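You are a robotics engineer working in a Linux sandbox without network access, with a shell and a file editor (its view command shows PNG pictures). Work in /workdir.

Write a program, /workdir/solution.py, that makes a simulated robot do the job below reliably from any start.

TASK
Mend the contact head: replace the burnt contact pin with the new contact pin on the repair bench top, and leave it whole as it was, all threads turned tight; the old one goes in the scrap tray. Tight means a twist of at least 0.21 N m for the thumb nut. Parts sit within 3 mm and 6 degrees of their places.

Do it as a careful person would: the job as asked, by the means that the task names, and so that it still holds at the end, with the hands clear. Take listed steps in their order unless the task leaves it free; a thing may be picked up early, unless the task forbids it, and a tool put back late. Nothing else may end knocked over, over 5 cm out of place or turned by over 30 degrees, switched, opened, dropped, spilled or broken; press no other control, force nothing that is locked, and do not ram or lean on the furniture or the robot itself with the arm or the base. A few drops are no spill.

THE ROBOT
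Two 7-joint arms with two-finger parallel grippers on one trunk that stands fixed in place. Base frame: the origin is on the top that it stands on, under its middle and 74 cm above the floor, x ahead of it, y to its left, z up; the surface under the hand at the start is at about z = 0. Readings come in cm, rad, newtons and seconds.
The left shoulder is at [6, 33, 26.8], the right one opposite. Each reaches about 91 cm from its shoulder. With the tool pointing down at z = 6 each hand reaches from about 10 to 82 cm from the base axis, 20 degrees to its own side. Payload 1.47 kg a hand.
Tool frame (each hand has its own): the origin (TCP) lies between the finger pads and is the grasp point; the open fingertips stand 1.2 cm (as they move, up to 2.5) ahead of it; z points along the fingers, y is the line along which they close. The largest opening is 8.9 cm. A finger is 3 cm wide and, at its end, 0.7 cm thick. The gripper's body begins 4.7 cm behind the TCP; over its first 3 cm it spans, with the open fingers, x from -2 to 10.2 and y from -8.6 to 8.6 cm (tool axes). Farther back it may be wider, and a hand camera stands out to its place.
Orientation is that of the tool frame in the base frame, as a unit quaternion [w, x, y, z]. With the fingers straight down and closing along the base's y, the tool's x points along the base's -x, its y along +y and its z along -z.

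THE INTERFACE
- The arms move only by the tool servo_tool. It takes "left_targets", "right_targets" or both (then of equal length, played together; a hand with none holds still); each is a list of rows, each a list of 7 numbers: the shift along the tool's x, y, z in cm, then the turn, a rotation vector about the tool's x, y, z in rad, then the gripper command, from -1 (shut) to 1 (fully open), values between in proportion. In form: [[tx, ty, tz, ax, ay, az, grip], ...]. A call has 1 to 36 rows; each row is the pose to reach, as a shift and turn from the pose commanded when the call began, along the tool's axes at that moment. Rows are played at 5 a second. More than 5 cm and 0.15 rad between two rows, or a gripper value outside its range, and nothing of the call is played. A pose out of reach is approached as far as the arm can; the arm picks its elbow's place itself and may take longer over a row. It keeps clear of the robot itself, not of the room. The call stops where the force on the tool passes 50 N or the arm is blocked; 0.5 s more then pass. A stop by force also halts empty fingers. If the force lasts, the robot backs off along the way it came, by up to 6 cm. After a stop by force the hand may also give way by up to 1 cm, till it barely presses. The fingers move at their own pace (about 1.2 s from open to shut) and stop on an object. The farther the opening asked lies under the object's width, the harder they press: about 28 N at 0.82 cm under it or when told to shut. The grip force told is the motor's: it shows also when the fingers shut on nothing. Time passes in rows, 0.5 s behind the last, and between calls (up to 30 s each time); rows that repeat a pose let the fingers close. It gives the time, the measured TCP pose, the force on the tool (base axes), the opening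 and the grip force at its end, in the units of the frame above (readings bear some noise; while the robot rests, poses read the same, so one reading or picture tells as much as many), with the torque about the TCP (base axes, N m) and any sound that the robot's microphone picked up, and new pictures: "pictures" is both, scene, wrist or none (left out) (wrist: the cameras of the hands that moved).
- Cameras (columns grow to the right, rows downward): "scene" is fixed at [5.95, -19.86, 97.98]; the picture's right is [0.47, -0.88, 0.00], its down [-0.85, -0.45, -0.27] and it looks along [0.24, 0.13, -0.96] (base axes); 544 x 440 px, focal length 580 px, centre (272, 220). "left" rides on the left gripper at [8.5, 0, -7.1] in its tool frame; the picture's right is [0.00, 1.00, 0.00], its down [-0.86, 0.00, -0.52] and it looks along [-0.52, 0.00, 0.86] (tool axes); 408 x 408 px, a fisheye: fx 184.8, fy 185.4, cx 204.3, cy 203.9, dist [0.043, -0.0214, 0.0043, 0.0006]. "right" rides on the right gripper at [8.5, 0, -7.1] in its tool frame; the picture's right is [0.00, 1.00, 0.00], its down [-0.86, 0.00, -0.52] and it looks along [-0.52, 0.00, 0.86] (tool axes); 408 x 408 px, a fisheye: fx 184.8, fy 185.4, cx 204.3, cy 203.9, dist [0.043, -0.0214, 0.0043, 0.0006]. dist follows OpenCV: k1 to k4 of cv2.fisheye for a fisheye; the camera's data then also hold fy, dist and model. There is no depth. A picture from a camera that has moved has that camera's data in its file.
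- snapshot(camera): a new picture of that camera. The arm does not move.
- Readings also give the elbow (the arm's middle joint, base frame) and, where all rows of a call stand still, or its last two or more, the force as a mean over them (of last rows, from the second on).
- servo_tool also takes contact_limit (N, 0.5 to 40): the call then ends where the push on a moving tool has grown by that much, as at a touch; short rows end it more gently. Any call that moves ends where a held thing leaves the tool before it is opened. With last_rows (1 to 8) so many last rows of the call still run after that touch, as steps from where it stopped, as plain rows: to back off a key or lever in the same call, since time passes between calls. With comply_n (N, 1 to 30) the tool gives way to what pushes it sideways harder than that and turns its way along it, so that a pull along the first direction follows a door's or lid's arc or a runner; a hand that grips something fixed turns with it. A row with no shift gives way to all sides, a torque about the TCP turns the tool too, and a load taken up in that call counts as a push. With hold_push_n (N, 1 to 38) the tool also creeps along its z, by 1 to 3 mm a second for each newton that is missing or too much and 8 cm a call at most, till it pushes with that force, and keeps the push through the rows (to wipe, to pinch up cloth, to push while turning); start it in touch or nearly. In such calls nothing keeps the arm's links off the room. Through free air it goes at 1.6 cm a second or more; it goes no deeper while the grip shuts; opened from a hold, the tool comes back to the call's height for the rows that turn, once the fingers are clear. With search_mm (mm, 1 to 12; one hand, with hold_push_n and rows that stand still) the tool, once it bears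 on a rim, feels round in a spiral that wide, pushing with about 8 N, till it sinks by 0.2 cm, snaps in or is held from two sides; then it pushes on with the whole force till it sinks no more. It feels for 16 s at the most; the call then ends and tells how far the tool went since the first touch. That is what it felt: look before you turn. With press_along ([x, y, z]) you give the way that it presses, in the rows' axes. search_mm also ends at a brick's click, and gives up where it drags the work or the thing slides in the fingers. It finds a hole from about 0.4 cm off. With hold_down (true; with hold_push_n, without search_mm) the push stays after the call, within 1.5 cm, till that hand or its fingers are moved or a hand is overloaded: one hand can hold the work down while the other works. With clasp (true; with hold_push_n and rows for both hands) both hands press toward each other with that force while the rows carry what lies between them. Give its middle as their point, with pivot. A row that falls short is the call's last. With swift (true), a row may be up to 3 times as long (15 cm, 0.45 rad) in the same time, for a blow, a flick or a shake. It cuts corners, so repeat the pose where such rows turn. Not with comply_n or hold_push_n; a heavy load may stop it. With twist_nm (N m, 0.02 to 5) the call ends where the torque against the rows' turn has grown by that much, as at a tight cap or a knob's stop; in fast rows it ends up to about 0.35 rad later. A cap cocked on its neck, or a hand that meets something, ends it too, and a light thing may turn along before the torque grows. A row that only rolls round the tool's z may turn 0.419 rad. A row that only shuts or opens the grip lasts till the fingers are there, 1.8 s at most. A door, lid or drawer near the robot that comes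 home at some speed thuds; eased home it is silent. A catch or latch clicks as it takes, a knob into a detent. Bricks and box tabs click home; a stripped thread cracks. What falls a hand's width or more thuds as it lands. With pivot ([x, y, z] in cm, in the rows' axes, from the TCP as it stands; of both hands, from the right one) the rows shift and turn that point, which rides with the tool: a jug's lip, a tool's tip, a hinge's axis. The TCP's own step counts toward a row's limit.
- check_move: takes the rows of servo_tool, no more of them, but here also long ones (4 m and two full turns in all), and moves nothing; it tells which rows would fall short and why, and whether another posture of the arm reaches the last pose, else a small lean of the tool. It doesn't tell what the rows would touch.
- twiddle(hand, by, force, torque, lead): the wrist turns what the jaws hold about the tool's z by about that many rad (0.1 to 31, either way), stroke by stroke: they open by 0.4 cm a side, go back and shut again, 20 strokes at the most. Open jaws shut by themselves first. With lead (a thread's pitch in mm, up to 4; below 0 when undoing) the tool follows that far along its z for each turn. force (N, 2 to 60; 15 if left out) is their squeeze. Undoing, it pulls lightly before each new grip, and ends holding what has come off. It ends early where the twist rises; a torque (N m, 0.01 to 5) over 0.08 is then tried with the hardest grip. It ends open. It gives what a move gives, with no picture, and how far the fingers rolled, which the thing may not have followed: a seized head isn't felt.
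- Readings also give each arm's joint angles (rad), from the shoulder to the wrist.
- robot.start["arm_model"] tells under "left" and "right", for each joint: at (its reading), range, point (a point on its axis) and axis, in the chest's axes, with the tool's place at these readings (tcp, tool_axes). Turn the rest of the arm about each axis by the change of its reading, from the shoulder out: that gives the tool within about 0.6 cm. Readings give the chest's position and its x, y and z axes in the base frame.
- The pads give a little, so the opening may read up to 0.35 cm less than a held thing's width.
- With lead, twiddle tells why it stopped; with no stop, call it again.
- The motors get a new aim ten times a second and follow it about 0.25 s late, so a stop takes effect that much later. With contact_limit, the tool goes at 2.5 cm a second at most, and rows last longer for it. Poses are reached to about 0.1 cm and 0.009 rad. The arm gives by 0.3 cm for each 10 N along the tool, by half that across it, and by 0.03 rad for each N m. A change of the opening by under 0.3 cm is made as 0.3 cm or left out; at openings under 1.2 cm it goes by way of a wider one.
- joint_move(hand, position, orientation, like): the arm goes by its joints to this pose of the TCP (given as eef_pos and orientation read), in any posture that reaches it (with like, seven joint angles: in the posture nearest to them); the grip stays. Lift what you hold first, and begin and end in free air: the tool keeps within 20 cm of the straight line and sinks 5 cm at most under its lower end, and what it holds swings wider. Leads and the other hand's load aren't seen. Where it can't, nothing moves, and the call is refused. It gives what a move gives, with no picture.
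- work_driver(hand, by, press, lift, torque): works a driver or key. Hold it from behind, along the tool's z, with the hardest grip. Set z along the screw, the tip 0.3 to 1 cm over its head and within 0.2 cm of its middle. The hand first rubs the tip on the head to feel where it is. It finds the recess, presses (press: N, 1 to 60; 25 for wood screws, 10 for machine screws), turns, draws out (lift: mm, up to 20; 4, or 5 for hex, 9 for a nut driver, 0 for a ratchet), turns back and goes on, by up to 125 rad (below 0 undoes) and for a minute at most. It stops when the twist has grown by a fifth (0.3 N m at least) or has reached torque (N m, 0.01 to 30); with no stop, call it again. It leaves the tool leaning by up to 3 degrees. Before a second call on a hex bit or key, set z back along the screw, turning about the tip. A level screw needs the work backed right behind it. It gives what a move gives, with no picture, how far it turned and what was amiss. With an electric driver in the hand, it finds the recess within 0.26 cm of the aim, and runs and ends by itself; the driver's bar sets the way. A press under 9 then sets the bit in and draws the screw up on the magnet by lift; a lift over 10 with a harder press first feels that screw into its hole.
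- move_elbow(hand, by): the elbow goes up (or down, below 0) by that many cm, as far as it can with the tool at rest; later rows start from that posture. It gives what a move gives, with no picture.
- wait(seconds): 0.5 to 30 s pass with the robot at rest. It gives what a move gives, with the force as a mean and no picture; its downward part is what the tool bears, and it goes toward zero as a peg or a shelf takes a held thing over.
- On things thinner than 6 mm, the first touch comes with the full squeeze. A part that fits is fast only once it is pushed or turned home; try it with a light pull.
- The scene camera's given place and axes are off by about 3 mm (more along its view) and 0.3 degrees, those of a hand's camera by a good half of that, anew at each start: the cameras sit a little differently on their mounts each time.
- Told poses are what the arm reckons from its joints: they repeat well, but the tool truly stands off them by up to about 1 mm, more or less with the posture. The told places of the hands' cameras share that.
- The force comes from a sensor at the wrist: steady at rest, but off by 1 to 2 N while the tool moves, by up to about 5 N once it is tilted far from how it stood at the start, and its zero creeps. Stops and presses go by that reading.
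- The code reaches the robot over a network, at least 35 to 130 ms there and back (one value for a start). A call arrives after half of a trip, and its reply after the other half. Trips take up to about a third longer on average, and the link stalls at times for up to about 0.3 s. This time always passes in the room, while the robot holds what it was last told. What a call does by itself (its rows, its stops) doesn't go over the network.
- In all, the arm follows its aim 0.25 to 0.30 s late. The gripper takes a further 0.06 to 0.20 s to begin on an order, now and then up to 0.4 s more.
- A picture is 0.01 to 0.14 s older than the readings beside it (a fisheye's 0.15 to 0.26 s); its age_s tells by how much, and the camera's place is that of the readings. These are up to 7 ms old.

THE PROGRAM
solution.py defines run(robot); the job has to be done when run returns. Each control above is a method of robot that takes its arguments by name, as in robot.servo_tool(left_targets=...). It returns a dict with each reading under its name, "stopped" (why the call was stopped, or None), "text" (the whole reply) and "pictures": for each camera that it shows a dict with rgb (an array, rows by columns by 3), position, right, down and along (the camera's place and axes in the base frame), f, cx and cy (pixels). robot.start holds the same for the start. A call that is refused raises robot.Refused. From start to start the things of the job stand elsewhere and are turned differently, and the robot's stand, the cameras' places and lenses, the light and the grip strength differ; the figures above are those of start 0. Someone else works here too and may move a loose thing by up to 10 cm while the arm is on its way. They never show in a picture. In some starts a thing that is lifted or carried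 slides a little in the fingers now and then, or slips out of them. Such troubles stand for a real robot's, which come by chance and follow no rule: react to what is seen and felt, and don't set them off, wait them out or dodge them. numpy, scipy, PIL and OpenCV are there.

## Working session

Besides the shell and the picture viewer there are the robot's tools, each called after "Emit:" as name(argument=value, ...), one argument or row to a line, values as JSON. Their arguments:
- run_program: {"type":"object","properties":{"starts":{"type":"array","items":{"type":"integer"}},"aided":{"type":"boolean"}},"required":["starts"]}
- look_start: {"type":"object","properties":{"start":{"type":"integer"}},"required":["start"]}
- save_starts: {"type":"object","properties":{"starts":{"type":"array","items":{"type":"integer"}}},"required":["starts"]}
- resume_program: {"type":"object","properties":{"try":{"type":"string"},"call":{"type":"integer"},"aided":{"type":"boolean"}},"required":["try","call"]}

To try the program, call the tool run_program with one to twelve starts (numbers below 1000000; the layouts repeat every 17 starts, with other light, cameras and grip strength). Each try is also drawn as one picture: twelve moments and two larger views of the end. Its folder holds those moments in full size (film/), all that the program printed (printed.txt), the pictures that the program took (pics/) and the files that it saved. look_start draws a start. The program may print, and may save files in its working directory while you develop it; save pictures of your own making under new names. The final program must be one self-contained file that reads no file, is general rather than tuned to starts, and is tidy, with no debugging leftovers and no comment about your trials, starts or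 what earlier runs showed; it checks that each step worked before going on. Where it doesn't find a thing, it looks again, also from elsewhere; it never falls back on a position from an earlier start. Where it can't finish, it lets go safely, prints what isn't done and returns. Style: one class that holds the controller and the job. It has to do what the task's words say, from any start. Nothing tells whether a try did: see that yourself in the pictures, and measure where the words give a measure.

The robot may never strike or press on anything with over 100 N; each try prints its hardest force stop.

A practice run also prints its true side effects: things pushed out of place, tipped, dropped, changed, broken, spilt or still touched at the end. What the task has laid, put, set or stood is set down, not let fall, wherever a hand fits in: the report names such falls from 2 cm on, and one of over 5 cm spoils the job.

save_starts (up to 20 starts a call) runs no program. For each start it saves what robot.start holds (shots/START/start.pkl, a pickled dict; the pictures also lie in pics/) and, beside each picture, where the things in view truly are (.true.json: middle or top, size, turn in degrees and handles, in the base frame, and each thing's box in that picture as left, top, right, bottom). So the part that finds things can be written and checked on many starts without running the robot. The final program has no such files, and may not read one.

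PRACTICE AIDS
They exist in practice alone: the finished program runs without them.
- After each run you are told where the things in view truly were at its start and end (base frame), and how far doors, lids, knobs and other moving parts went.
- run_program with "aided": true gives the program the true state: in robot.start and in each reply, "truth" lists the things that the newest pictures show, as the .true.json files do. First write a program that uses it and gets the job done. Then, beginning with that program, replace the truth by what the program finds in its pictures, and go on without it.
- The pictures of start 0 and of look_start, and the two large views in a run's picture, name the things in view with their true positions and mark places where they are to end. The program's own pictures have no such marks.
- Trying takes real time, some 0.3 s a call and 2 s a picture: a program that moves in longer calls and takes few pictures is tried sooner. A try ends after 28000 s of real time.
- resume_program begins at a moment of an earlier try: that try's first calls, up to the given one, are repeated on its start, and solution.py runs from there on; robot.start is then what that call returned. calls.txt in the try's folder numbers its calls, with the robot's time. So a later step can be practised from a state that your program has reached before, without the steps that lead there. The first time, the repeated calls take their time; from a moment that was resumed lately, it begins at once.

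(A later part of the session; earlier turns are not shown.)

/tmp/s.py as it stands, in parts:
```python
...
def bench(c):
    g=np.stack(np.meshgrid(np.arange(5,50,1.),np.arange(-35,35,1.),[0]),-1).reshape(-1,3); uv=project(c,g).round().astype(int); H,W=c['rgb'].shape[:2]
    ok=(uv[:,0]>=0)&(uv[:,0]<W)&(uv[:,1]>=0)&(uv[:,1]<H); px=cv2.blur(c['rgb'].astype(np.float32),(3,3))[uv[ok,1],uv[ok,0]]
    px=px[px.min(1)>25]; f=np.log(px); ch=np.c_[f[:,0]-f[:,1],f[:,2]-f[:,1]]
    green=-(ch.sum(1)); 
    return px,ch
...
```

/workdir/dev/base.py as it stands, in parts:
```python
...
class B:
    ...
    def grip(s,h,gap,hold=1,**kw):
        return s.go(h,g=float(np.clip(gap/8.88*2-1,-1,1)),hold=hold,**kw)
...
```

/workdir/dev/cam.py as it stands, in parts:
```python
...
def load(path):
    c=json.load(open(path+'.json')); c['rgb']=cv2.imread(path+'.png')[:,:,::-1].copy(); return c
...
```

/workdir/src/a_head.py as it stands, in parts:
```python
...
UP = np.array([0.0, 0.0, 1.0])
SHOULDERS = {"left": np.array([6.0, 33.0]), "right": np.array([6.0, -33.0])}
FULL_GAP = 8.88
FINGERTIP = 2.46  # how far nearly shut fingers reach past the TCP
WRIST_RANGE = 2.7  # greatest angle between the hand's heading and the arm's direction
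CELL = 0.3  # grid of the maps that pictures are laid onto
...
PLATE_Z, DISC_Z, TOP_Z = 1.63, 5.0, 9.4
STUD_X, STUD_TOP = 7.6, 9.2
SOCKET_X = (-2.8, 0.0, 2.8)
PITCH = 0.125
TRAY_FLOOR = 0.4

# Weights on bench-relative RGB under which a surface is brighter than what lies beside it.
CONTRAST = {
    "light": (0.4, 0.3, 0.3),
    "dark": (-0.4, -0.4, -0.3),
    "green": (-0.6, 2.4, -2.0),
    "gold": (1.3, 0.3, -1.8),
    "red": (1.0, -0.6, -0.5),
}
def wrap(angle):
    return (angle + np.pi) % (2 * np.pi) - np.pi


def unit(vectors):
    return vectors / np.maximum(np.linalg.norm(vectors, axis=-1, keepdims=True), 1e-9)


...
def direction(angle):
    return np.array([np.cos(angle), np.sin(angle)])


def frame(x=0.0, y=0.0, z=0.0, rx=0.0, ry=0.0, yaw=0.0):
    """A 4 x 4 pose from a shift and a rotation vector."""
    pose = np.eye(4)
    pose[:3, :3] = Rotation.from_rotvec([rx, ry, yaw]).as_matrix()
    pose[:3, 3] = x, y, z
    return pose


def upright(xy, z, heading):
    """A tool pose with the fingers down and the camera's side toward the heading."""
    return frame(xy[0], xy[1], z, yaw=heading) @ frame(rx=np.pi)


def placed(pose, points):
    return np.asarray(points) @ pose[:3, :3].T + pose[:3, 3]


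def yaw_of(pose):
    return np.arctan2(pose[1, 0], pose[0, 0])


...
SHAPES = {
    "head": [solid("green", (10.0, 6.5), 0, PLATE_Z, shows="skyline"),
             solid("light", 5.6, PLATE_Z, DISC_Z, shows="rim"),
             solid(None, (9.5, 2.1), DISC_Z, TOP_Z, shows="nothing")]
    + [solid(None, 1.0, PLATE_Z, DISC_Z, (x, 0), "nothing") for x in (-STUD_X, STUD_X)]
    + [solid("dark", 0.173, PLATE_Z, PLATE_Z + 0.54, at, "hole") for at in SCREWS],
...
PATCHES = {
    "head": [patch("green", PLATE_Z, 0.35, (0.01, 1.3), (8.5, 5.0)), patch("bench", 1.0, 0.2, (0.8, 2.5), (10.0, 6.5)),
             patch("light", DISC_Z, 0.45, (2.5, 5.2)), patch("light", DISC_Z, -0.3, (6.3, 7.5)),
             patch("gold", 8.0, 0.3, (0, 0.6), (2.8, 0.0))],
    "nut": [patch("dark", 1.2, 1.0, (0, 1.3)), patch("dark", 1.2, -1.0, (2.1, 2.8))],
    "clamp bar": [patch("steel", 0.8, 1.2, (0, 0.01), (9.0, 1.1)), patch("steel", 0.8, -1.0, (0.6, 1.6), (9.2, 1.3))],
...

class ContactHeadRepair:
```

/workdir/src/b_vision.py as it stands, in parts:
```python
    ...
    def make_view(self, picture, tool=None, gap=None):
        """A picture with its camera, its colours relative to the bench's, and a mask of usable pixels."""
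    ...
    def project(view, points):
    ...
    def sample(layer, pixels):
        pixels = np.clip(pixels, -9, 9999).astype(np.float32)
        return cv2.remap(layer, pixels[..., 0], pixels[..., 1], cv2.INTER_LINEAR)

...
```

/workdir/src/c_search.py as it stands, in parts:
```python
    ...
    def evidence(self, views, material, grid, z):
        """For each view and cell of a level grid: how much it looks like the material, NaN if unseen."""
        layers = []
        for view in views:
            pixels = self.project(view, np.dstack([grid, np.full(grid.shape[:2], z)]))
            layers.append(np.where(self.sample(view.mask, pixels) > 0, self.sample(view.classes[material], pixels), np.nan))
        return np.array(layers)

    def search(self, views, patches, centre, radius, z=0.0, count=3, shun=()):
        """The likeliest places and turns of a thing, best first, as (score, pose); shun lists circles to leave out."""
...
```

```bash
cd /workdir; python3 - <<'E'
p='src/a_head.py'; s=open(p).read()
s=s.replace('''TRAY_FLOOR = 0.4
''','''TRAY_FLOOR = 0.4
CARRY_Z = 11.0  # the lowest point of the hand or its load travels this high
SURVEY_Z = 32.0  # above everything that stands on the bench
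TWIST = 0.3  # N m, well over the 0.21 that counts as tight

# For each part: the width that the jaws take, and the fingertips' height over its foot.
GRASPS = {"nut": (3.0, 0.18), "clamp bar": (2.6, 0.14), "guide bar": (3.4, 0.14),
          "new pin": (1.2, 3.3), "burnt pin": (1.2, 3.3)}
''')
s=s.replace('''def placed(pose''','''def raised(pose, by):
    return frame(z=by) @ pose


def placed(pose''')
s=s.replace('''class ContactHeadRepair:
''','''class ContactHeadRepair:
    """Takes the head apart with one arm, swaps the pin and builds the head up again.

    A LookupError means that a part has to be found and picked up anew, a RuntimeError that the job cannot go on.
    """

    def __init__(self, robot):
        self.robot = robot
        self.reading = robot.start
        self.hand = "right"
        self.gap = FULL_GAP  # the opening last asked for
        self.mount = np.zeros(6)  # how far the hand's camera sits off its told place
        self.things = []
        self.held = None
        self.head = self.tray = None
        self.bench_map = None

''')
open(p,'w').write(s)
E
cat > src/d_motion.py <<'E'
    # ------------------------------------------------------------------ moving the arm

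    def read(self, name):
        return np.array(self.reading[f"{self.hand}_{name}"], float)

    @property
    def tool(self):
        pose = np.eye(4)
        pose[:3, :3] = Rotation.from_quat(np.roll(self.read("orientation"), -1)).as_matrix()
        pose[:3, 3] = self.read("eef_pos")
        return pose

    def polar(self, pose):
        """A pose's distance and direction from the shoulder, and its heading relative to that direction."""
        offset = pose[:2, 3] - SHOULDERS[self.hand]
        azimuth = np.arctan2(offset[1], offset[0])
        return np.linalg.norm(offset), azimuth, wrap(yaw_of(pose) - azimuth)

    def wrist(self):
        """The present relative heading, counted on the side to which the last joint is wound."""
        wound = self.read("joint angles")[6] * (1 if self.hand == "left" else -1)
        return wound + wrap(self.polar(self.tool)[2] - wound)

    def rows(self, origin, poses):
        """The first poses as rows from the origin: as many as one call takes."""
        rows, last = [], np.zeros(3)
        for pose in poses[:36]:
            step = np.linalg.inv(origin) @ pose
            turn = Rotation.from_matrix(step[:3, :3]).as_rotvec()
            last = min(turn, turn - 2 * np.pi * unit(turn), key=lambda option: np.linalg.norm(option - last))
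            if np.linalg.norm(last) > 6:
                break
            rows.append([*step[:3, 3].tolist(), *last.tolist(), float(np.clip(2 * self.gap / FULL_GAP - 1, -1, 1))])
        return rows

    def play(self, poses, **options):
        """Go through the poses; False if a touch or a twist ended that early."""
        origin = self.tool
        while poses:
            rows = self.rows(origin, poses)
            self.reading = self.robot.servo_tool(**{f"{self.hand}_targets": rows}, **options)
            if self.held and ("left the tool" in (self.reading["stopped"] or "") or not self.grips(self.held)):
                raise LookupError(f"the {self.held.name} slipped out of the fingers")
            if self.reading["stopped"]:
                return False
            origin, poses = poses[len(rows) - 1], poses[len(rows):]
        return True

    def line(self, start, goal, step):
        turn = Rotation.from_matrix(start[:3, :3].T @ goal[:3, :3]).as_rotvec()
        shift = goal[:3, 3] - start[:3, 3]
        count = int(max(1, np.ceil(np.linalg.norm(shift) / step), np.ceil(np.linalg.norm(turn) / 0.13)))
        return [frame(*shift * part) @ start @ frame(0, 0, 0, *turn * part) for part in np.linspace(0, 1, count + 1)[1:]]

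    def move(self, goal, step=2.5, hold=0, **options):
        return self.play(self.line(self.tool, goal, step) + [goal] * hold, **options)

    def lift(self, by, **options):
        return self.move(raised(self.tool, by), **options)

    def roll(self, by, rise=0.0, **options):
        """Turn the hand about its fingers, anticlockwise from above; a first still row lets the jaws move."""
        count = int(np.ceil(abs(by) / 0.41))
        start = self.tool
        poses = [start @ frame(z=-rise * part, yaw=-by * part) for part in np.linspace(0, 1, count + 1)]
        return self.play(poses + poses[-1:], **options)

    def set_gap(self, gap):
        self.gap = gap
        self.play([self.tool] * 3)

    def grips(self, part):
        return abs(self.read("finger_gap") - GRASPS[part.name][0]) < 0.45

    def route(self, goal, height, bulge):
        """A level way to above the goal that swings round the shoulder and keeps the wrist off its end stops."""
        start = np.array([*self.polar(self.tool)[:2], self.wrist()])
        change = np.array(self.polar(goal)) - start
        count = int(np.ceil(max(np.hypot(abs(change[0]) + 3.2 * abs(bulge), change[1] * (start[0] + abs(change[0]))) / 3.5,
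                                abs(change[1] + change[2]) / 0.135, 1)))
        poses = []
        for part in np.linspace(0, 1, count + 1):
            radius, azimuth, wrist = start + part * change
            xy = SHOULDERS[self.hand] + (radius + bulge * np.sin(np.pi * part)) * direction(azimuth)
            poses.append(upright(xy, height, azimuth + wrist))
        return poses

    def travel(self, goal):
        """Rise, go over to the goal by the first way that is clear, and come down to it."""
        below = self.tool[2, 3] - self.hand_points(self.tool)[:, 2].min()
        height = max(CARRY_Z + below, goal[2, 3], min(self.tool[2, 3], SURVEY_Z) * (self.bench_map is None))
        routes = [self.route(goal, height, bulge) for bulge in (0, -4, 4, -8)] + [self.route(goal, max(height, SURVEY_Z), 0)]

        def tightness(poses):
            return min(1.2, *(self.room(self.hand_points(pose)) for pose in poses))

        way = next((poses for poses in routes if tightness(poses) >= 1.2), None) or max(routes, key=tightness)
        poses = self.line(self.tool, way[0], 3.5) + way[1:]
        if not self.play(poses + self.line(way[-1], upright(goal[:2, 3], way[-1][2, 3], yaw_of(goal)), 3.5)):
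            raise RuntimeError("the arm was stopped on its way")
        if np.linalg.norm(self.tool[:3, 3] - way[-1][:3, 3]) > 1.5 or not self.move(goal):
            raise RuntimeError("the arm cannot get to where the work is")

    # ------------------------------------------------------------------ room on the bench

    def map_bench(self, views):
        """Distances to whatever is not plain bench, apart from the things of the job, and to the bulky part of it."""
        grid = self.grid((25.0, 0.0), 70.0)
        seen = self.evidence(views, "bench", grid, 0.0)
        free = np.nansum(seen, 0) > np.clip(0.5 * np.isfinite(seen).sum(0), 0.5, 1.5)
        for thing in self.things:
            low = np.c_[grid.reshape(-1, 2), np.full(free.size, thing.pose[2, 3] + 1.0)]
            free |= self.distance(SHAPES[thing.name][:1], thing.pose, low).reshape(free.shape) < 2.0

        def wider_than(width):
            size = int(width / CELL) | 1
            disc = cv2.getStructuringElement(cv2.MORPH_ELLIPSE, (size, size))
            blocked = cv2.morphologyEx((~free).astype(np.uint8), cv2.MORPH_OPEN, disc)
            return CELL * cv2.distanceTransform(1 - blocked, cv2.DIST_L2, 5)

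        self.bench_map = SimpleNamespace(corner=grid[0, 0], low=wider_than(1.0), tall=wider_than(7.5))

    @staticmethod
    def distance(shape, pose, points):
        """About how far each point is from a shape; below zero inside it."""
        local = placed(np.linalg.inv(pose), points)
        return np.min([(local @ body.normals.T - body.offsets).max(1) for body in shape if body.shows != "hole"], 0)

    def rooms(self, points, ignore=()):
        """How far each point is from the nearest thing in its way."""
        if self.bench_map is None:
            return np.full(len(points), np.inf)
        cells = ((points[:, :2] - self.bench_map.corner) / CELL)[None]
        rooms = np.where(points[:, 2] < SURVEY_Z - 4, self.sample(self.bench_map.tall, cells)[0], np.inf)
        rooms = np.where(points[:, 2] < 4.5, self.sample(self.bench_map.low, cells)[0], rooms)
        for thing in self.things:
            if not thing.seated and all(thing is not other for other in (self.held, *ignore)):
                rooms = np.minimum(rooms, self.distance(SHAPES[thing.name], thing.pose, points))
        return rooms

    def room(self, points, ignore=()):
        return self.rooms(points, ignore).min()

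    def hand_points(self, tool):
        """Points on the outside of the hand, its camera and its load."""
        half = min(self.gap, 5.0) / 2
        finger = [(half, FINGERTIP), (half + 0.8, FINGERTIP), (half + 1.5, 0.8), (half + 3.2, -2.0), (half + 5.5, -4.7)]
        points = [(x, side * y, z) for x in (-1.5, 0, 1.5) for side in (-1, 1) for y, z in finger]
        points += [(x, y, -4.7) for x in np.arange(-3, 11.1, 2) for y in (-2.5, 0, 2.5)]
        points += [(*6 * direction(angle), -12) for angle in np.arange(0, 6.2, np.pi / 4)]
        if self.held:
            points += list(placed(self.held.grip, SHAPES[self.held.name][0].points[::4]))
        return placed(tool, points)

    def best_pose(self, poses, ignore=()):
        """Of several tool poses that would do, one that is in reach, has room and needs little turning."""
        def cost(pose):
            radius, _, wrist = self.polar(pose)
            strain = max(0, abs(wrist) - (WRIST_RANGE if radius > 24 else 2.0))
            return 30 * strain - 2 * min(self.room(self.hand_points(pose), ignore), 2.5) + 0.1 * abs(wrist - self.wrist())

        return min(poses, key=cost)

    def parking_place(self, part):
        """The tool pose that sets the held part down on free bench, near the hand and apart from other things."""
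        spots = self.grid(self.tool[:2, 3], 42.0)[::5, ::5].reshape(-1, 2)
        reach = np.linalg.norm(spots - SHOULDERS[self.hand], axis=1)
        spots = spots[(reach > 25) & (reach < 56)]
        rooms = self.rooms(np.c_[spots, np.full(len(spots), 1.0)])
        order = np.argsort(np.linalg.norm(spots - self.tool[:2, 3], axis=1))
        z = GRASPS[part.name][1] + FINGERTIP
        for margin in (4.5, 2.5):
            for index in order[rooms[order] > margin + 1.5]:
                azimuth = np.arctan2(*(spots[index] - SHOULDERS[self.hand])[::-1])
                for wrist in sorted(np.linspace(-2.1, 2.1, 9), key=lambda angle: abs(angle - self.wrist())):
                    pose = upright(spots[index], z, azimuth + wrist)
                    outline = placed(pose @ part.grip, SHAPES[part.name][0].points[::4]) * (1, 1, 0) + UP
                    if self.room(outline) > margin and self.room(self.hand_points(pose)) > margin / 2:
                        return pose
        raise RuntimeError(f"there is no free place for the {part.name}")

E
cat > src/e_job.py <<'E'
    # ------------------------------------------------------------------ finding things

    def look(self):
        self.reading = self.robot.wait(seconds=0.5)
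        picture = self.robot.snapshot(camera=self.hand)["pictures"][self.hand]
        return self.make_view(picture, self.tool, self.read("finger_gap"))

    def look_round(self, xy, z, wrists=(-2.2, 0.0, 2.2)):
        """Pictures of a place with the hand over it, turned several ways."""
        offset = xy - SHOULDERS[self.hand]
        azimuth = np.arctan2(offset[1], offset[0])
        xy = SHOULDERS[self.hand] + np.clip(np.linalg.norm(offset), 22, 50) * direction(azimuth)
        views = []
        for wrist in wrists if self.wrist() < 0 else wrists[::-1]:
            pose = upright(xy, z, azimuth + wrist)
            if self.room(self.hand_points(pose)) > 1.0:
                self.travel(pose)
                views.append(self.look())
        return views

    def without_head(self, view):
        """The view with the head's own pins, bars and nuts blanked out."""
        corners = [(x, y, z) for x in np.linspace(-9.4, 9.4, 5) for y in (-1.9, 1.9) for z in (DISC_Z, TOP_Z + 0.3)]
        pixels = self.project(view, placed(self.head.pose, corners)).round().astype(np.int32)
        mask = cv2.fillConvexPoly(view.mask.copy(), cv2.convexHull(pixels), 0)
        return SimpleNamespace(**{**vars(view), "mask": mask})

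    def find(self, views, name, centre, radius, shun=()):
        """The pose of a thing that stands on the bench within the radius, or None."""
        if name not in ("head", "tray"):
            views = [self.without_head(view) for view in views]
        best, best_merit = None, 0.0
        for score, guess in self.search(views, PATCHES[name], np.asarray(centre), radius, shun=shun):
            if score > 0.5:
                pose, support = self.fit(views, name, guess, (1, 1, 0, 0, 0, 0.1 * ("bar" in name or name in ("head", "tray"))))
                if support > {"tray": 0.3, "new pin": 0.35}.get(name, 0.55) and score + support > best_merit:
                    best, best_merit = pose, score + support
        return best

    def note(self, thing, pose):
        """Record a new pose of a thing, keeping the sense of one whose two ends look alike."""
        if abs(wrap(yaw_of(pose) - yaw_of(thing.pose))) > np.pi / 2:
            pose = pose @ frame(yaw=np.pi)
        thing.pose = pose
        for part in self.things:
            if part.seated:
                part.pose = self.head.pose @ part.seat

    def sight(self, thing, view):
        """Bring a thing's pose up to date from one view; False if the view does not show it."""
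        if thing.seated:
            thing = self.head
        if thing is self.head:
            pose, support = self.fit([view], "head", thing.pose, (1, 1, 0, 0, 0, 0.1))
            if support > 0.7:
                self.note(thing, pose)
                return True
        for radius in (2.5, 14.0):
            pose = self.find([view], thing.name, thing.pose[:2, 3], radius, self.look_alikes(thing))
            if pose is not None:
                self.note(thing, pose)
                return True
        return False

    def look_alikes(self, thing):
        return [(other.pose[:2, 3], 2.0) for other in self.things if other is not thing and other.name == thing.name]

    def seek(self, thing):
        """Look for a thing from several sides, first from near where it was and then from high above."""
        for z, radius in ((18.0, 20.0), (SURVEY_Z, 50.0)):
            views = self.look_round(thing.pose[:2, 3], z)
            pose = self.find(views, thing.name, thing.pose[:2, 3], radius, self.look_alikes(thing)) if views else None
            if pose is not None:
                self.note(thing, pose)
                return
        raise RuntimeError(f"the {thing.name} is nowhere to be seen")

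    def approach(self, thing, place):
        """Bring the hand to place(), a pose that depends on where the thing is, and see the thing from there."""
        for _ in range(6):
            goal = place()
            if np.linalg.norm(goal[:2, 3] - self.tool[:2, 3]) < 1.0 and abs(wrap(yaw_of(goal) - yaw_of(self.tool))) < 0.2:
                self.move(goal)
            else:
                self.travel(goal)
            before = thing.pose
            view = self.look()
            if not self.sight(thing, view):
                self.seek(self.head if thing.seated else thing)
            elif np.abs(placed(thing.pose, [(0, 0, 0)]) - placed(before, [(0, 0, 0)])).max() < 0.8 and \
                    abs(wrap(yaw_of(place()) - yaw_of(goal))) < 0.15:
                return view
        raise RuntimeError(f"the {thing.name} does not stay in one place")

    def add(self, name, pose=None, seat=None, seated=False):
        thing = SimpleNamespace(name=name, pose=self.head.pose @ seat if seated else pose, seat=seat, seated=seated, grip=None)
        self.things.append(thing)
        return thing

    def draw_back(self, hand, z):
        """Raise a hand and draw it in toward its shoulder."""
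        self.hand = hand
        radius, azimuth, _ = self.polar(self.tool)
        self.lift(max(0.0, SURVEY_Z - self.tool[2, 3]))
        xy = SHOULDERS[hand] + min(radius, 25.0) * direction(azimuth)
        self.move(upright(xy, z, azimuth + np.clip(self.wrist(), -2.4, 2.4)), step=3.5)

    def survey(self):
        """Find everything, choose the arm, measure its camera's mount and map the bench."""
        scene = self.make_view(self.reading["pictures"]["scene"])
        middle = (28.0, 0.0)
        pose = self.find([scene], "head", middle, 40.0)
        for hand in SHOULDERS:
            if pose is None:
                self.draw_back(hand, 45.0)
                pose = self.find([self.look()], "head", middle, 45.0)
        if pose is None:
            raise RuntimeError("the contact head is nowhere to be seen")
        self.head = self.add("head", pose)
        worker, idler = sorted(SHOULDERS, key=lambda hand: np.linalg.norm(SHOULDERS[hand] - pose[:2, 3]))
        self.draw_back(idler, 58.0)
        self.draw_back(worker, SURVEY_Z)

        views = self.look_round(pose[:2, 3], SURVEY_Z)
        if not self.sight(self.head, views[-1]):
            self.seek(self.head)
        for name in ("tray", "new pin"):
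            pose = self.find(views, name, self.head.pose[:2, 3], 45.0)
            thing = self.add(name, self.head.pose if pose is None else pose)
            if pose is None:
                self.seek_far(thing)
        self.tray, new_pin = self.things[-2:]
        self.map_bench(views + [scene])

        for _ in range(3):
            near = self.look_round(self.head.pose[:2, 3], 15.0, (-2.35, -0.8, 0.8, 2.35))
            if len(near) > 1 and self.sight(self.head, near[-1]):
                pose, support = self.fit(near, "head", self.head.pose, (1, 1, 0, 0, 0, 0.1), (5, 3, 2, 1.5, 1.5),
                                         (0.2, 0.2, 0.2, 0.003, 0.003, 0.003))
                if support > 0.75:
                    self.note(self.head, pose)
                    break
            self.seek(self.head)
        else:
            raise RuntimeError("the contact head cannot be measured")
        self.map_bench(views + near + [scene])
        new_pin.seat = frame(self.burnt_socket(near), 0, 3.2)
        return new_pin

    def seek_far(self, thing):
        for offset in ((0, -18), (0, 18), (-12, 0)):
            views = self.look_round(self.head.pose[:2, 3] + offset, SURVEY_Z, (-2.2, 2.2))
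            pose = self.find(views, thing.name, self.head.pose[:2, 3], 55.0)
            if pose is not None:
                thing.pose = pose
                return
        raise RuntimeError(f"the {thing.name} is nowhere to be seen")

    def pin_colours(self, views):
        """How golden the tip of the pin in each socket looks."""
        tips = placed(self.head.pose, [(x, 0, z) for x in SOCKET_X for z in (8.9, 9.1, 9.2)])
        looks = []
        for view in views:
            pixels = self.project(view, tips)[None]
            looks.append(np.where(self.sample(view.mask, pixels) > 0, self.sample(view.classes["gold"], pixels), np.nan))
        looks = np.array(looks).reshape(len(views), 3, 3)
        return np.nansum(looks, (0, 2)) / np.maximum(np.isfinite(looks).sum((0, 2)), 1)

    def burnt_socket(self, views):
        gold = self.pin_colours(views)
        if np.sort(gold)[1] - gold.min() < 0.25:
            raise RuntimeError("no pin of the head looks burnt")
        return SOCKET_X[gold.argmin()]

    # ------------------------------------------------------------------ handling parts

    def grasp_pose(self, part, heading):
        return upright(part.pose[:2, 3], part.pose[2, 3] + GRASPS[part.name][1] + FINGERTIP, heading)

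    def headings(self, part):
        """The headings with which the jaws fit a part where it is."""
        if "bar" in part.name or ("pin" in part.name and part.seated):
            return yaw_of(part.pose) + np.array([0, np.pi])
        return np.arange(0, 2 * np.pi, np.pi / 8)

    def reach_round(self, part, headings=None):
        """Put the open jaws round a part, after a look from above it and another from close by."""
        self.gap = GRASPS[part.name][0] + 1.5
        clear = max(body.offsets[-2] for body in SHAPES[part.name]) - GRASPS[part.name][1] + 1.2

        def grasp():
            options = [self.grasp_pose(part, heading) for heading in headings or self.headings(part)]
            return self.best_pose(options, ignore=(part, self.head) if part.seated else (part,))

        if part.seated:
            clear = TOP_Z + 1.2 - part.pose[2, 3] - GRASPS[part.name][1]
        else:
            self.approach(part, lambda: raised(grasp(), max(clear, CARRY_Z - GRASPS[part.name][1])))
        self.approach(part, lambda: raised(grasp(), clear))
        goal = grasp()
        self.move(raised(goal, clear - 0.6))
        if not self.move(raised(goal, 0.6), step=0.5, contact_limit=4) or not self.move(goal, step=0.2, contact_limit=4):
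            if self.tool[2, 3] > goal[2, 3] + 0.3:
                self.lift(clear)
                raise LookupError(f"the fingers met something over the {part.name}")
            self.lift(0.1)

    def clasp(self, part):
        """Shut the jaws on a part and note how it lies in them."""
        self.set_gap(max(0.0, GRASPS[part.name][0] - 1.0))
        if not self.grips(part):
            raise LookupError(f"the jaws missed the {part.name}")
        tool = self.tool
        ahead = direction(yaw_of(tool))
        middle = tool[:2, 3] + ahead * (ahead @ (part.pose[:2, 3] - tool[:2, 3]))
        part.grip = np.linalg.inv(tool) @ frame(*middle, part.pose[2, 3], yaw=yaw_of(tool))

    def draw_off(self, part):
        """Lift a gripped part clear of where it is."""
        self.held = part
        seated, part.seated = part.seated, False
        if seated and not self.lift(TOP_Z + 0.6 - part.pose[2, 3], step=0.3, contact_limit=6):
            raise RuntimeError(f"the {part.name} is stuck")
        self.lift(1.0 if seated else 2.0)
        self.see_load(self.look())

    def see_load(self, view):
        """Measure how the held part lies in the fingers."""
        part = self.held
        slack = (0.3, 0.1, 0.2, 0.01, 0.03, 0.02) if "bar" in part.name else (0.3, 0.05, 0.03, 0, 0.003, 0)
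        pose, support = self.fit([view], part.name, view.tool @ part.grip, slack)
        if support > 0.4:
            part.grip = np.linalg.inv(view.tool) @ pose
        part.pose = view.tool @ part.grip
        return support

    def let_go(self):
        part, self.held = self.held, None
        part.pose = self.tool @ part.grip
        self.set_gap(GRASPS[part.name][0] + 1.3)

    def set_down(self, part, z):
        """Lower the held part straight down till it rests on a surface at about z, and let go."""
        height = (self.tool @ part.grip)[2, 3] - z
        if height > 2.0:
            self.lift(2.0 - height)
        self.lift(-min(height, 2.0) - 0.8, step=0.15, contact_limit=2.5)
        self.let_go()
        part.pose = frame(*part.pose[:2, 3], z, yaw=yaw_of(part.pose))

    def park(self, part):
        self.travel(raised(self.parking_place(part), 3.0))
        self.see_load(self.look())
        self.set_down(part, 0.0)
        self.lift(4.0)

    def scrap(self, part):
        """Stand the held pin in the middle of the tray."""
        def over_tray(z):
            options = [upright(self.tray.pose[:2, 3], z, heading) for heading in np.arange(0, 2 * np.pi, np.pi / 8)]
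            return upright(self.tray.pose[:2, 3], z + 5.0, yaw_of(self.best_pose(options, (self.tray,))))

        self.approach(self.tray, lambda: raised(over_tray(6.2), 5.6))
        self.see_load(self.approach(self.tray, lambda: over_tray(6.2)))
        self.set_down(part, TRAY_FLOOR)
        self.lift(6.0)

    def line_up(self, part, z, aside=(0.0, 0.0)):
        """Hold the part with its foot at z right over its seat, going by pictures that show both."""
        for attempt in range(6):
            view = self.look()
            if not self.sight(self.head, view):
                self.seek(self.head)
            self.see_load(view)
            seat = self.head.pose @ part.seat
            yaw = yaw_of(part.pose)
            if "bar" in part.name:
                yaw += wrap(2 * (yaw_of(seat) - yaw)) / 2
            goal = frame(*placed(seat, (*aside, 0))[:2], z, yaw=yaw) @ np.linalg.inv(part.grip)
            ends = [(x, 0, 0) for x in ((-STUD_X, STUD_X) if "bar" in part.name else (0,))]
            miss = placed(goal @ part.grip, ends) - placed(part.pose, ends)
            if np.abs(miss[:, 2]).max() < 0.15 and np.linalg.norm(miss[:, :2], axis=1).max() < 0.025 + 0.005 * attempt:
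                return
            if np.linalg.norm(miss[:, :2], axis=1).max() > 1.0:
                self.travel(raised(goal, CARRY_Z - z))
            else:
                self.move(goal, step=0.5)

    def insert(self, part, mouth, depth, headings):
        """Lower the held part into its seat: it can catch at the height mouth, and is home at depth."""
        def over_seat():
            xy = placed(self.head.pose, part.seat[:3, 3])[:2]
            options = [upright(xy, depth + GRASPS[part.name][1] + FINGERTIP, heading) for heading in headings()]
            return raised(self.best_pose(options, (self.head,)), CARRY_Z - depth)

        self.see_load(self.approach(self.head, over_seat))
        for aside in ((0, 0), (0, 0), (0.06, 0), (-0.06, 0), (0, 0.06), (0, -0.06), (0.12, 0), (-0.12, 0)):
            self.line_up(part, mouth + 0.35, aside)
            for limit in (2.5, 4.0):
                self.lift(depth - 0.3 - (self.tool @ part.grip)[2, 3], step=0.15, contact_limit=limit)
                height = (self.tool @ part.grip)[2, 3]
                if height < depth + 0.25:
                    part.seated = True
                    return
            self.lift(mouth + 0.6 - height, step=0.3)
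        raise RuntimeError(f"the {part.name} does not go into its place")

    def carry(self, part, take, put):
        """Take a part and put it somewhere; when it gets away, find it and begin again."""
        for _ in range(5):
            try:
                take(part)
                put(part)
                return
            except LookupError as trouble:
                print(f"{trouble}: trying again")
                self.recover(part)
        raise RuntimeError(f"the {part.name} keeps getting away")

    def recover(self, part):
        lost = self.held is not None
        if lost:
            part.pose = self.tool @ part.grip
            self.held = None
        self.set_gap(GRASPS[part.name][0] + 1.5)
        self.lift(max(1.0, CARRY_Z + FINGERTIP - self.tool[2, 3]))
        if lost:
            self.look()
            if np.linalg.norm(part.pose[:2, 3] - placed(self.head.pose, part.seat[:3, 3])[:2]) < 0.5:
                part.seated = True
                self.note(self.head, self.head.pose)
            else:
                self.seek(part)

    def pick(self, part):
        self.reach_round(part)
        self.clasp(part)
        self.draw_off(part)

    def refit(self, part):
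        """Put a held pin or bar in its place on the head."""
        def along_bars():
            return yaw_of(self.head.pose) + np.array([0, np.pi])

        self.insert(part, DISC_Z if "pin" in part.name else TOP_Z, part.seat[2, 3], along_bars)
        self.let_go()
        self.lift(CARRY_Z + FINGERTIP - self.tool[2, 3])
        self.sight(self.head, self.look())

    # ------------------------------------------------------------------ the thumb nuts

    def stroke_range(self, nut):
        """The widest run of headings through which the hand can turn on a nut."""
        pose = self.head.pose @ nut.seat
        radius, azimuth, _ = self.polar(pose)
        limit = WRIST_RANGE if radius > 18 else 2.0
        runs = [[]]
        for heading in azimuth + np.linspace(-limit, limit, 19):
            points = self.hand_points(upright(pose[:2, 3], 10.0, heading))
            if self.room(points, (self.head, nut)) > 0.5:
                runs[-1].append(heading)
            else:
                runs.append([])
        run = max(runs, key=len)
        if len(run) < 5:
            raise RuntimeError("there is no room to turn a nut")
        return run[0], run[-1]

    def swing_back(self, nut, by, z):
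        """Open the jaws, turn the hand without the nut, and centre it on the stud again."""
        self.gap = GRASPS["nut"][0] + 1.1
        self.roll(by)
        goal = upright(nut.pose[:2, 3], z, yaw_of(self.tool))
        if np.abs(goal[:3, 3] - self.tool[:3, 3]).max() > 0.04:
            self.move(goal)

    def comes_off(self, rest):
        """Pull lightly on the gripped nut; rest is the upward force of the open hand."""
        start = self.tool[2, 3]
        for _ in range(12):
            if self.read("ft_force")[2] < rest - 3.0:
                return False
            if self.tool[2, 3] > start + 0.45:
                return True
            self.lift(0.08, hold=2)
        return False

    def unscrew(self, nut):
        if not nut.seated:
            return self.pick(nut)
        first, last = self.stroke_range(nut)
        span, turned = last - first, 0.0
        self.reach_round(nut, [first])
        z = self.tool[2, 3]
        while turned < 2 * np.pi * 12:
            rest = self.read("ft_force")[2]
            self.gap = GRASPS["nut"][0] - 0.8
            self.roll(span, rise=span / (2 * np.pi) * PITCH + 0.03)
            if not self.grips(nut):
                raise LookupError("the jaws missed the nut")
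            turned += span
            rise = min(turned / (2 * np.pi) * PITCH, 0.75)
            nut.pose = raised(self.head.pose @ nut.seat, rise)
            if turned > 2 * np.pi * 5:
                self.clasp(nut)
                if self.comes_off(rest):
                    return self.draw_off(nut)
            self.swing_back(nut, -span, z + rise)
        raise RuntimeError("a nut does not come off")

    def twist(self):
        return np.mean([self.pause()[2] for _ in range(3)])

    def pause(self):
        self.reading = self.robot.wait(seconds=0.5)
        return self.read("wrist_torque")

    def tighten(self, nut, room):
        """Turn the nut in small steps till it takes the twist; False if it does not within room rad."""
        rest = self.twist()
        self.set_gap(0.0)
        turned = 0.0
        while turned < room - 0.15:
            self.roll(-0.12)
            turned += 0.12
            if self.read("wrist_torque")[2] - rest > TWIST - 0.05 and self.twist() - rest >= TWIST:
                return True
        return False

    def screw_on(self, nut):
        first, last = self.stroke_range(nut)
        span = last - first
        self.insert(nut, STUD_TOP, 8.2, lambda: [last])
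        z = self.tool[2, 3]
        self.let_go()
        self.note(self.head, self.head.pose)
        self.swing_back(nut, 0.001, z)
        for _ in range(int(2 * np.pi * 11 / span)):
            self.gap = GRASPS["nut"][0] - 0.8
            free = self.roll(-span, rise=-span / (2 * np.pi) * PITCH, twist_nm=0.1)
            turned = self.polar(upright(nut.pose[:2, 3], 0, last))[2] - self.wrist()
            z = max(z - turned / (2 * np.pi) * PITCH, nut.seat[2, 3] + GRASPS["nut"][1] + FINGERTIP)
            if free:
                self.swing_back(nut, span, z)
                continue
            self.swing_back(nut, turned, z)
            if self.tighten(nut, min(span, 2.5)):
                self.set_gap(GRASPS["nut"][0] + 1.3)
                self.lift(CARRY_Z + FINGERTIP - self.tool[2, 3])
                self.sight(self.head, self.look())
                return
            self.swing_back(nut, self.polar(upright(nut.pose[:2, 3], 0, last))[2] - self.wrist(), z)
        raise RuntimeError("a nut does not get tight")

    # ------------------------------------------------------------------ the job

    def mend(self):
        new_pin = self.survey()
        nuts = [self.add("nut", seat=frame(x, 0, 7.4), seated=True) for x in (-STUD_X, STUD_X)]
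        clamp = self.add("clamp bar", seat=frame(0, 0, 6.6), seated=True)
        guide = self.add("guide bar", seat=frame(0, 0, 5.6), seated=True)
        burnt = self.add("burnt pin", seat=new_pin.seat, seated=True)
        for nut in nuts:
            self.carry(nut, self.unscrew, self.park)
        for part in (clamp, guide):
            self.carry(part, self.pick, self.park)
        self.carry(burnt, self.pick, self.scrap)
        for part in (new_pin, guide, clamp):
            self.carry(part, self.pick, self.refit)
        for nut in nuts:
            self.carry(nut, self.pick, self.screw_on)
        self.look_round(self.head.pose[:2, 3], 22.0, (0.0,))

    def run(self):
        try:
            self.mend()
            print("the contact head is mended")
        except (RuntimeError, self.robot.Refused) as trouble:
            print(f"not done: {trouble}")


def run(robot):
    ContactHeadRepair(robot).run()
E
cat > dev/tail.py <<'E'


# ---- development logging
import pickle, traceback, time as _time
def _p6(T): return '[%.2f %.2f %.2f|%.1f %.1f %.1f]'%(*T[:3,3],*np.degrees(Rotation.from_matrix(T[:3,:3]).as_euler('xyz')))
class _Spy:
    def __init__(s,robot):
        s._r=robot; s.start=robot.start; s.Refused=robot.Refused; s.f=open('trace.txt','w'); s.log=[]; s.job=None; s.n=0; s.last=robot.start; s.tag=[]; s.seen={}
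    def w(s,*a): s.f.write('  '*len(s.tag)+' '.join(map(str,a))+'\n'); s.f.flush()
    def __getattr__(s,name):
        def call(**kw):
            o=getattr(s._r,name)(**kw); s.n+=1; h=s.job.hand
            if name=='snapshot':
                t=o.get('truth',[]); t=t['things'] if isinstance(t,dict) else t; l=s.last; j=s.job
                s.log.append(dict(tag='/'.join(s.tag[-2:]),cam=o['pictures'][kw['camera']],truth=t,hand=h,p=l[h+'_eef_pos'],q=l[h+'_orientation'],gap=l[h+'_finger_gap'],mount=j.mount.copy(),call=s.n,held=j.held and j.held.name,grip=j.held and j.held.grip,things=[(x.name,x.pose,x.seated) for x in j.things]))
                s.w('#%d PIC %d'%(s.n,len(s.log)-1))
                for x in t:
                    if 'centre' in x:
                        k=(x['name'],); v=(x['centre'],x['yaw'] if 'bar' in x['name'] or 'body' in x['name'] else 0,x['tilt'])
                        old=s.seen.setdefault(k,[])
                        if not any(np.abs(np.array(v[0])-u[0]).max()<.15 and abs(v[1]-u[1])<1.5 and abs(v[2]-u[2])<1.5 for u in old[-4:]):
                            old.append(v); s.w('   TRUE',x['name'],*v,x['foot_top_z'])
            elif h+'_eef_pos' in o:
                s.last=o
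                if name!='wait' or s.tag[-1:]!=['look']:
                    s.w('#%d %.0f'%(s.n,o['clock']),name[:5],len(kw.get(h+'_targets',[])),o[h+'_eef_pos'],'F',o[h+'_ft_force'],'Tz',o[h+'_wrist_torque'][2],'gap',o[h+'_finger_gap'],o[h+'_grasp_force'],'J7 %.2f'%o[h+'_joint angles'][6],re.sub(r'stopped in|; the commanded.*|the force on the tool ','',o['stopped'] or ''),*[(k,v) for k,v in o.items() if not k.startswith(('left','right','chest','truth','pict','text','clock','stopped'))])
            else: s.w('#%d'%s.n,name,o.get('text','')[:200])
            return o
        return call
import re
def _wrap(spy,name,show):
    f=getattr(ContactHeadRepair,name)
    def g(self,*a,**k):
        if show: spy.w('>',name,*[x.name for x in a if isinstance(x,SimpleNamespace) and hasattr(x,'name')])
        spy.tag.append(name)
        try: r=f(self,*a,**k)
        finally: spy.tag.pop()
        if name=='fit': spy.w('  fit',a[1],_p6(r[0]),'%.2f'%r[1],*(['mount',self.mount[:3].round(3),np.degrees(self.mount[3:]).round(2)] if len(a)>5 else []))
        if name=='search': spy.w('  search',*['%.2f@(%.1f,%.1f)'%(sc,*T[:2,3]) for sc,T in r])
        if name=='see_load': spy.w('  grip',_p6(self.held.grip@frame(rx=np.pi)))
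        if name in('pin_colours','twist','stroke_range','comes_off'): spy.w('  =',name,np.round(r,3))
        return r
    setattr(ContactHeadRepair,name,g)
def run(robot):
    spy=_Spy(robot); job=spy.job=ContactHeadRepair(spy); t0=_time.time()
    for n in 'look fit search see_load pin_colours twist stroke_range comes_off'.split(): _wrap(spy,n,False)
    for n in 'survey seek reach_round draw_off park scrap line_up insert recover unscrew tighten screw_on refit pick stand_up inspect'.split():
        if hasattr(ContactHeadRepair,n): _wrap(spy,n,True)
    try: job.run()
    except Exception: print(traceback.format_exc()[-900:])
    finally:
        pickle.dump(spy.log,open('log.pkl','wb')); print('calls',spy.n,'pics',len(spy.log),'clock',spy.last['clock'],'real',round(_time.time()-t0))
        if job.bench_map is not None: pickle.dump(vars(job.bench_map),open('map.pkl','wb'))
E
cat > build.sh <<'E'
#!/bin/sh
cd /workdir
if [ "$1" = final ]; then cat src/*.py > solution.py; else cat src/*.py dev/tail.py > solution.py; fi
python3 -m py_compile solution.py && wc -l solution.py
E
chmod +x build.sh; ./build.sh
```

```text
1125 solution.py
```

Emit:
run_program(
  starts=[0,2,15],
  aided=true,
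)

```text
start 0: the program ran to its end; ended at 108 s after 57 calls; force stops 0; side effects: ch nut1 is still touched; picture: runs/013_start0/film.png
truly, at the start (base frame, cm): contact pin middle [24.0, -15.8, 6.3], turned -45.0 degrees; contact pin middle [26.0, -17.8, 6.3], turned -45.0 degrees; contact pin middle [45.5, -11.5, 3.1], turned -67.0 degrees; guide bar middle [26.0, -17.8, 6.1], turned -45.0 degrees; clamp bar middle [26.0, -17.8, 7.0], turned -45.0 degrees; thumb nut middle [20.6, -12.4, 8.1], turned -45.0 degrees; thumb nut middle [31.4, -23.2, 8.1], turned -45.0 degrees; burnt contact pin middle [28.0, -19.8, 6.3], turned -45.0 degrees; scrap tray top [19.0, 4.8, 0.4], turned -45.0 degrees; leaflet middle [55.3, 3.8, 13.3], turned -49.0 degrees; contact head body middle [26.0, -17.8, 4.6], turned -45.0 degrees; scrap tray middle [19.0, 4.8, 1.3], turned -45.0 degrees
truly, at the end (base frame, cm): contact pin middle [24.0, -15.8, 6.3], turned -45.0 degrees; contact pin middle [26.0, -17.8, 6.3], turned -45.0 degrees; contact pin middle [45.5, -11.5, 3.1], turned -67.0 degrees; guide bar middle [26.0, -17.8, 6.1], turned -45.0 degrees; clamp bar middle [26.0, -17.8, 7.0], turned -45.0 degrees; thumb nut middle [20.6, -12.5, 8.1], turned -45.0 degrees; thumb nut middle [31.4, -23.2, 8.8], turned 9.0 degrees; burnt contact pin middle [28.0, -19.8, 6.3], turned -45.0 degrees; scrap tray top [19.0, 4.8, 0.4], turned -45.0 degrees; contact head body middle [26.0, -17.8, 4.6], turned -45.0 degrees; scrap tray middle [19.0, 4.8, 1.3], turned -45.0 degrees; leaflet middle [55.3, 3.8, 13.3], turned -49.0 degrees
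 spy.w('  =',name,np.round(r,3))
                                                                                   ~~~~~~~~^^^^^
    return _wrapfunc(a, 'round', decimals=decimals, out=out)
    return _wrapit(obj, method, *args, **kwds)
    result = getattr(arr, method)(*args, **kwds)
numpy._core._exceptions._UFuncOutputCastingError: Cannot cast ufunc 'multiply' output from dtype('float64') to dtype('bool') with casting rule 'same_kind'

calls 57 pics 8 clock 107.8 real 121

start 2: the program ran to its end; ended at 84 s after 56 calls; force stops 0; side effects: none; picture: runs/013_start2/film.png
truly, at the start (base frame, cm): contact pin middle [20.8, 16.8, 6.3], turned -90.0 degrees; contact pin middle [20.8, 14.0, 6.3], turned -90.0 degrees; contact pin middle [19.0, -16.0, 3.1], turned 9.0 degrees; guide bar middle [20.8, 14.0, 6.1], turned -90.0 degrees; clamp bar middle [20.8, 14.0, 7.0], turned -90.0 degrees; thumb nut middle [20.8, 21.6, 8.1], turned -90.0 degrees; thumb nut middle [20.8, 6.4, 8.1], turned -90.0 degrees; burnt contact pin middle [20.8, 11.2, 6.3], turned -90.0 degrees; scrap tray top [31.8, 35.0, 0.4], turned -90.0 degrees; leaflet middle [56.1, 21.9, 13.3], turned -91.0 degrees; scrap tray middle [31.8, 35.0, 1.3], turned -90.0 degrees; contact head body middle [20.8, 14.0, 4.6], turned -90.0 degrees
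truly, at the end (base frame, cm): contact pin middle [20.8, 16.8, 6.3], turned -90.0 degrees; contact pin middle [20.8, 14.0, 6.3], turned -90.0 degrees; contact pin middle [19.0, -16.0, 3.1], turned 9.0 degrees; guide bar middle [20.8, 14.0, 6.1], turned -90.0 degrees; clamp bar middle [20.8, 14.0, 7.0], turned -90.0 degrees; thumb nut middle [20.8, 21.6, 8.1], turned -90.0 degrees; thumb nut middle [20.8, 6.4, 8.1], turned -90.0 degrees; burnt contact pin middle [20.8, 11.2, 6.3], turned -90.0 degrees; scrap tray top [31.8, 35.0, 0.4], turned -90.0 degrees; contact head body middle [20.8, 14.0, 4.6], turned -90.0 degrees; scrap tray middle [31.8, 35.0, 1.3], turned -90.0 degrees; leaflet middle [56.1, 21.9, 13.3], turned -91.0 degrees
not done: the head is nowhere to be seen
calls 56 pics 13 clock 83.4 real 63

start 15: the program ran to its end; ended at 112 s after 58 calls; force stops 0; side effects: ch nut1 is still touched; picture: runs/013_start15/film.png
truly, at the start (base frame, cm): contact pin middle [20.8, -3.2, 6.3], turned -90.0 degrees; contact pin middle [20.8, -6.0, 6.3], turned -90.0 degrees; contact pin middle [10.7, -13.5, 3.1], turned -143.0 degrees; guide bar middle [20.8, -6.0, 6.1], turned -90.0 degrees; clamp bar middle [20.8, -6.0, 7.0], turned -90.0 degrees; thumb nut middle [20.8, 1.6, 8.1], turned -90.0 degrees; thumb nut middle [20.8, -13.6, 8.1], turned -90.0 degrees; burnt contact pin middle [20.8, -8.8, 6.3], turned -90.0 degrees; scrap tray top [34.1, -12.9, 0.4], turned 91.0 degrees; leaflet middle [54.4, -11.0, 13.3], turned -89.0 degrees; scrap tray middle [34.1, -12.9, 1.3], turned 91.0 degrees; contact head body middle [20.8, -6.0, 4.6], turned -90.0 degrees
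truly, at the end (base frame, cm): contact pin middle [20.8, -3.2, 6.3], turned -90.0 degrees; contact pin middle [20.8, -6.0, 6.3], turned -90.0 degrees; contact pin middle [10.7, -13.5, 3.1], turned -143.0 degrees; guide bar middle [20.8, -6.0, 6.1], turned -90.0 degrees; clamp bar middle [20.8, -6.0, 7.0], turned -90.0 degrees; thumb nut middle [20.8, 1.6, 8.1], turned -90.0 degrees; thumb nut middle [20.8, -13.6, 8.8], turned -32.0 degrees; burnt contact pin middle [20.8, -8.8, 6.3], turned -90.0 degrees; scrap tray top [34.1, -12.9, 0.4], turned 91.0 degrees; contact head body middle [20.8, -6.0, 4.6], turned -90.0 degrees; scrap tray middle [34.1, -12.9, 1.3], turned 91.0 degrees; leaflet middle [54.4, -11.0, 13.3], turned -89.0 degrees
 spy.w('  =',name,np.round(r,3))
                                                                                   ~~~~~~~~^^^^^
    return _wrapfunc(a, 'round', decimals=decimals, out=out)
    return _wrapit(obj, method, *args, **kwds)
    result = getattr(arr, method)(*args, **kwds)
numpy._core._exceptions._UFuncOutputCastingError: Cannot cast ufunc 'multiply' output from dtype('float64') to dtype('bool') with casting rule 'same_kind'

calls 58 pics 8 clock 111.7 real 130
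```

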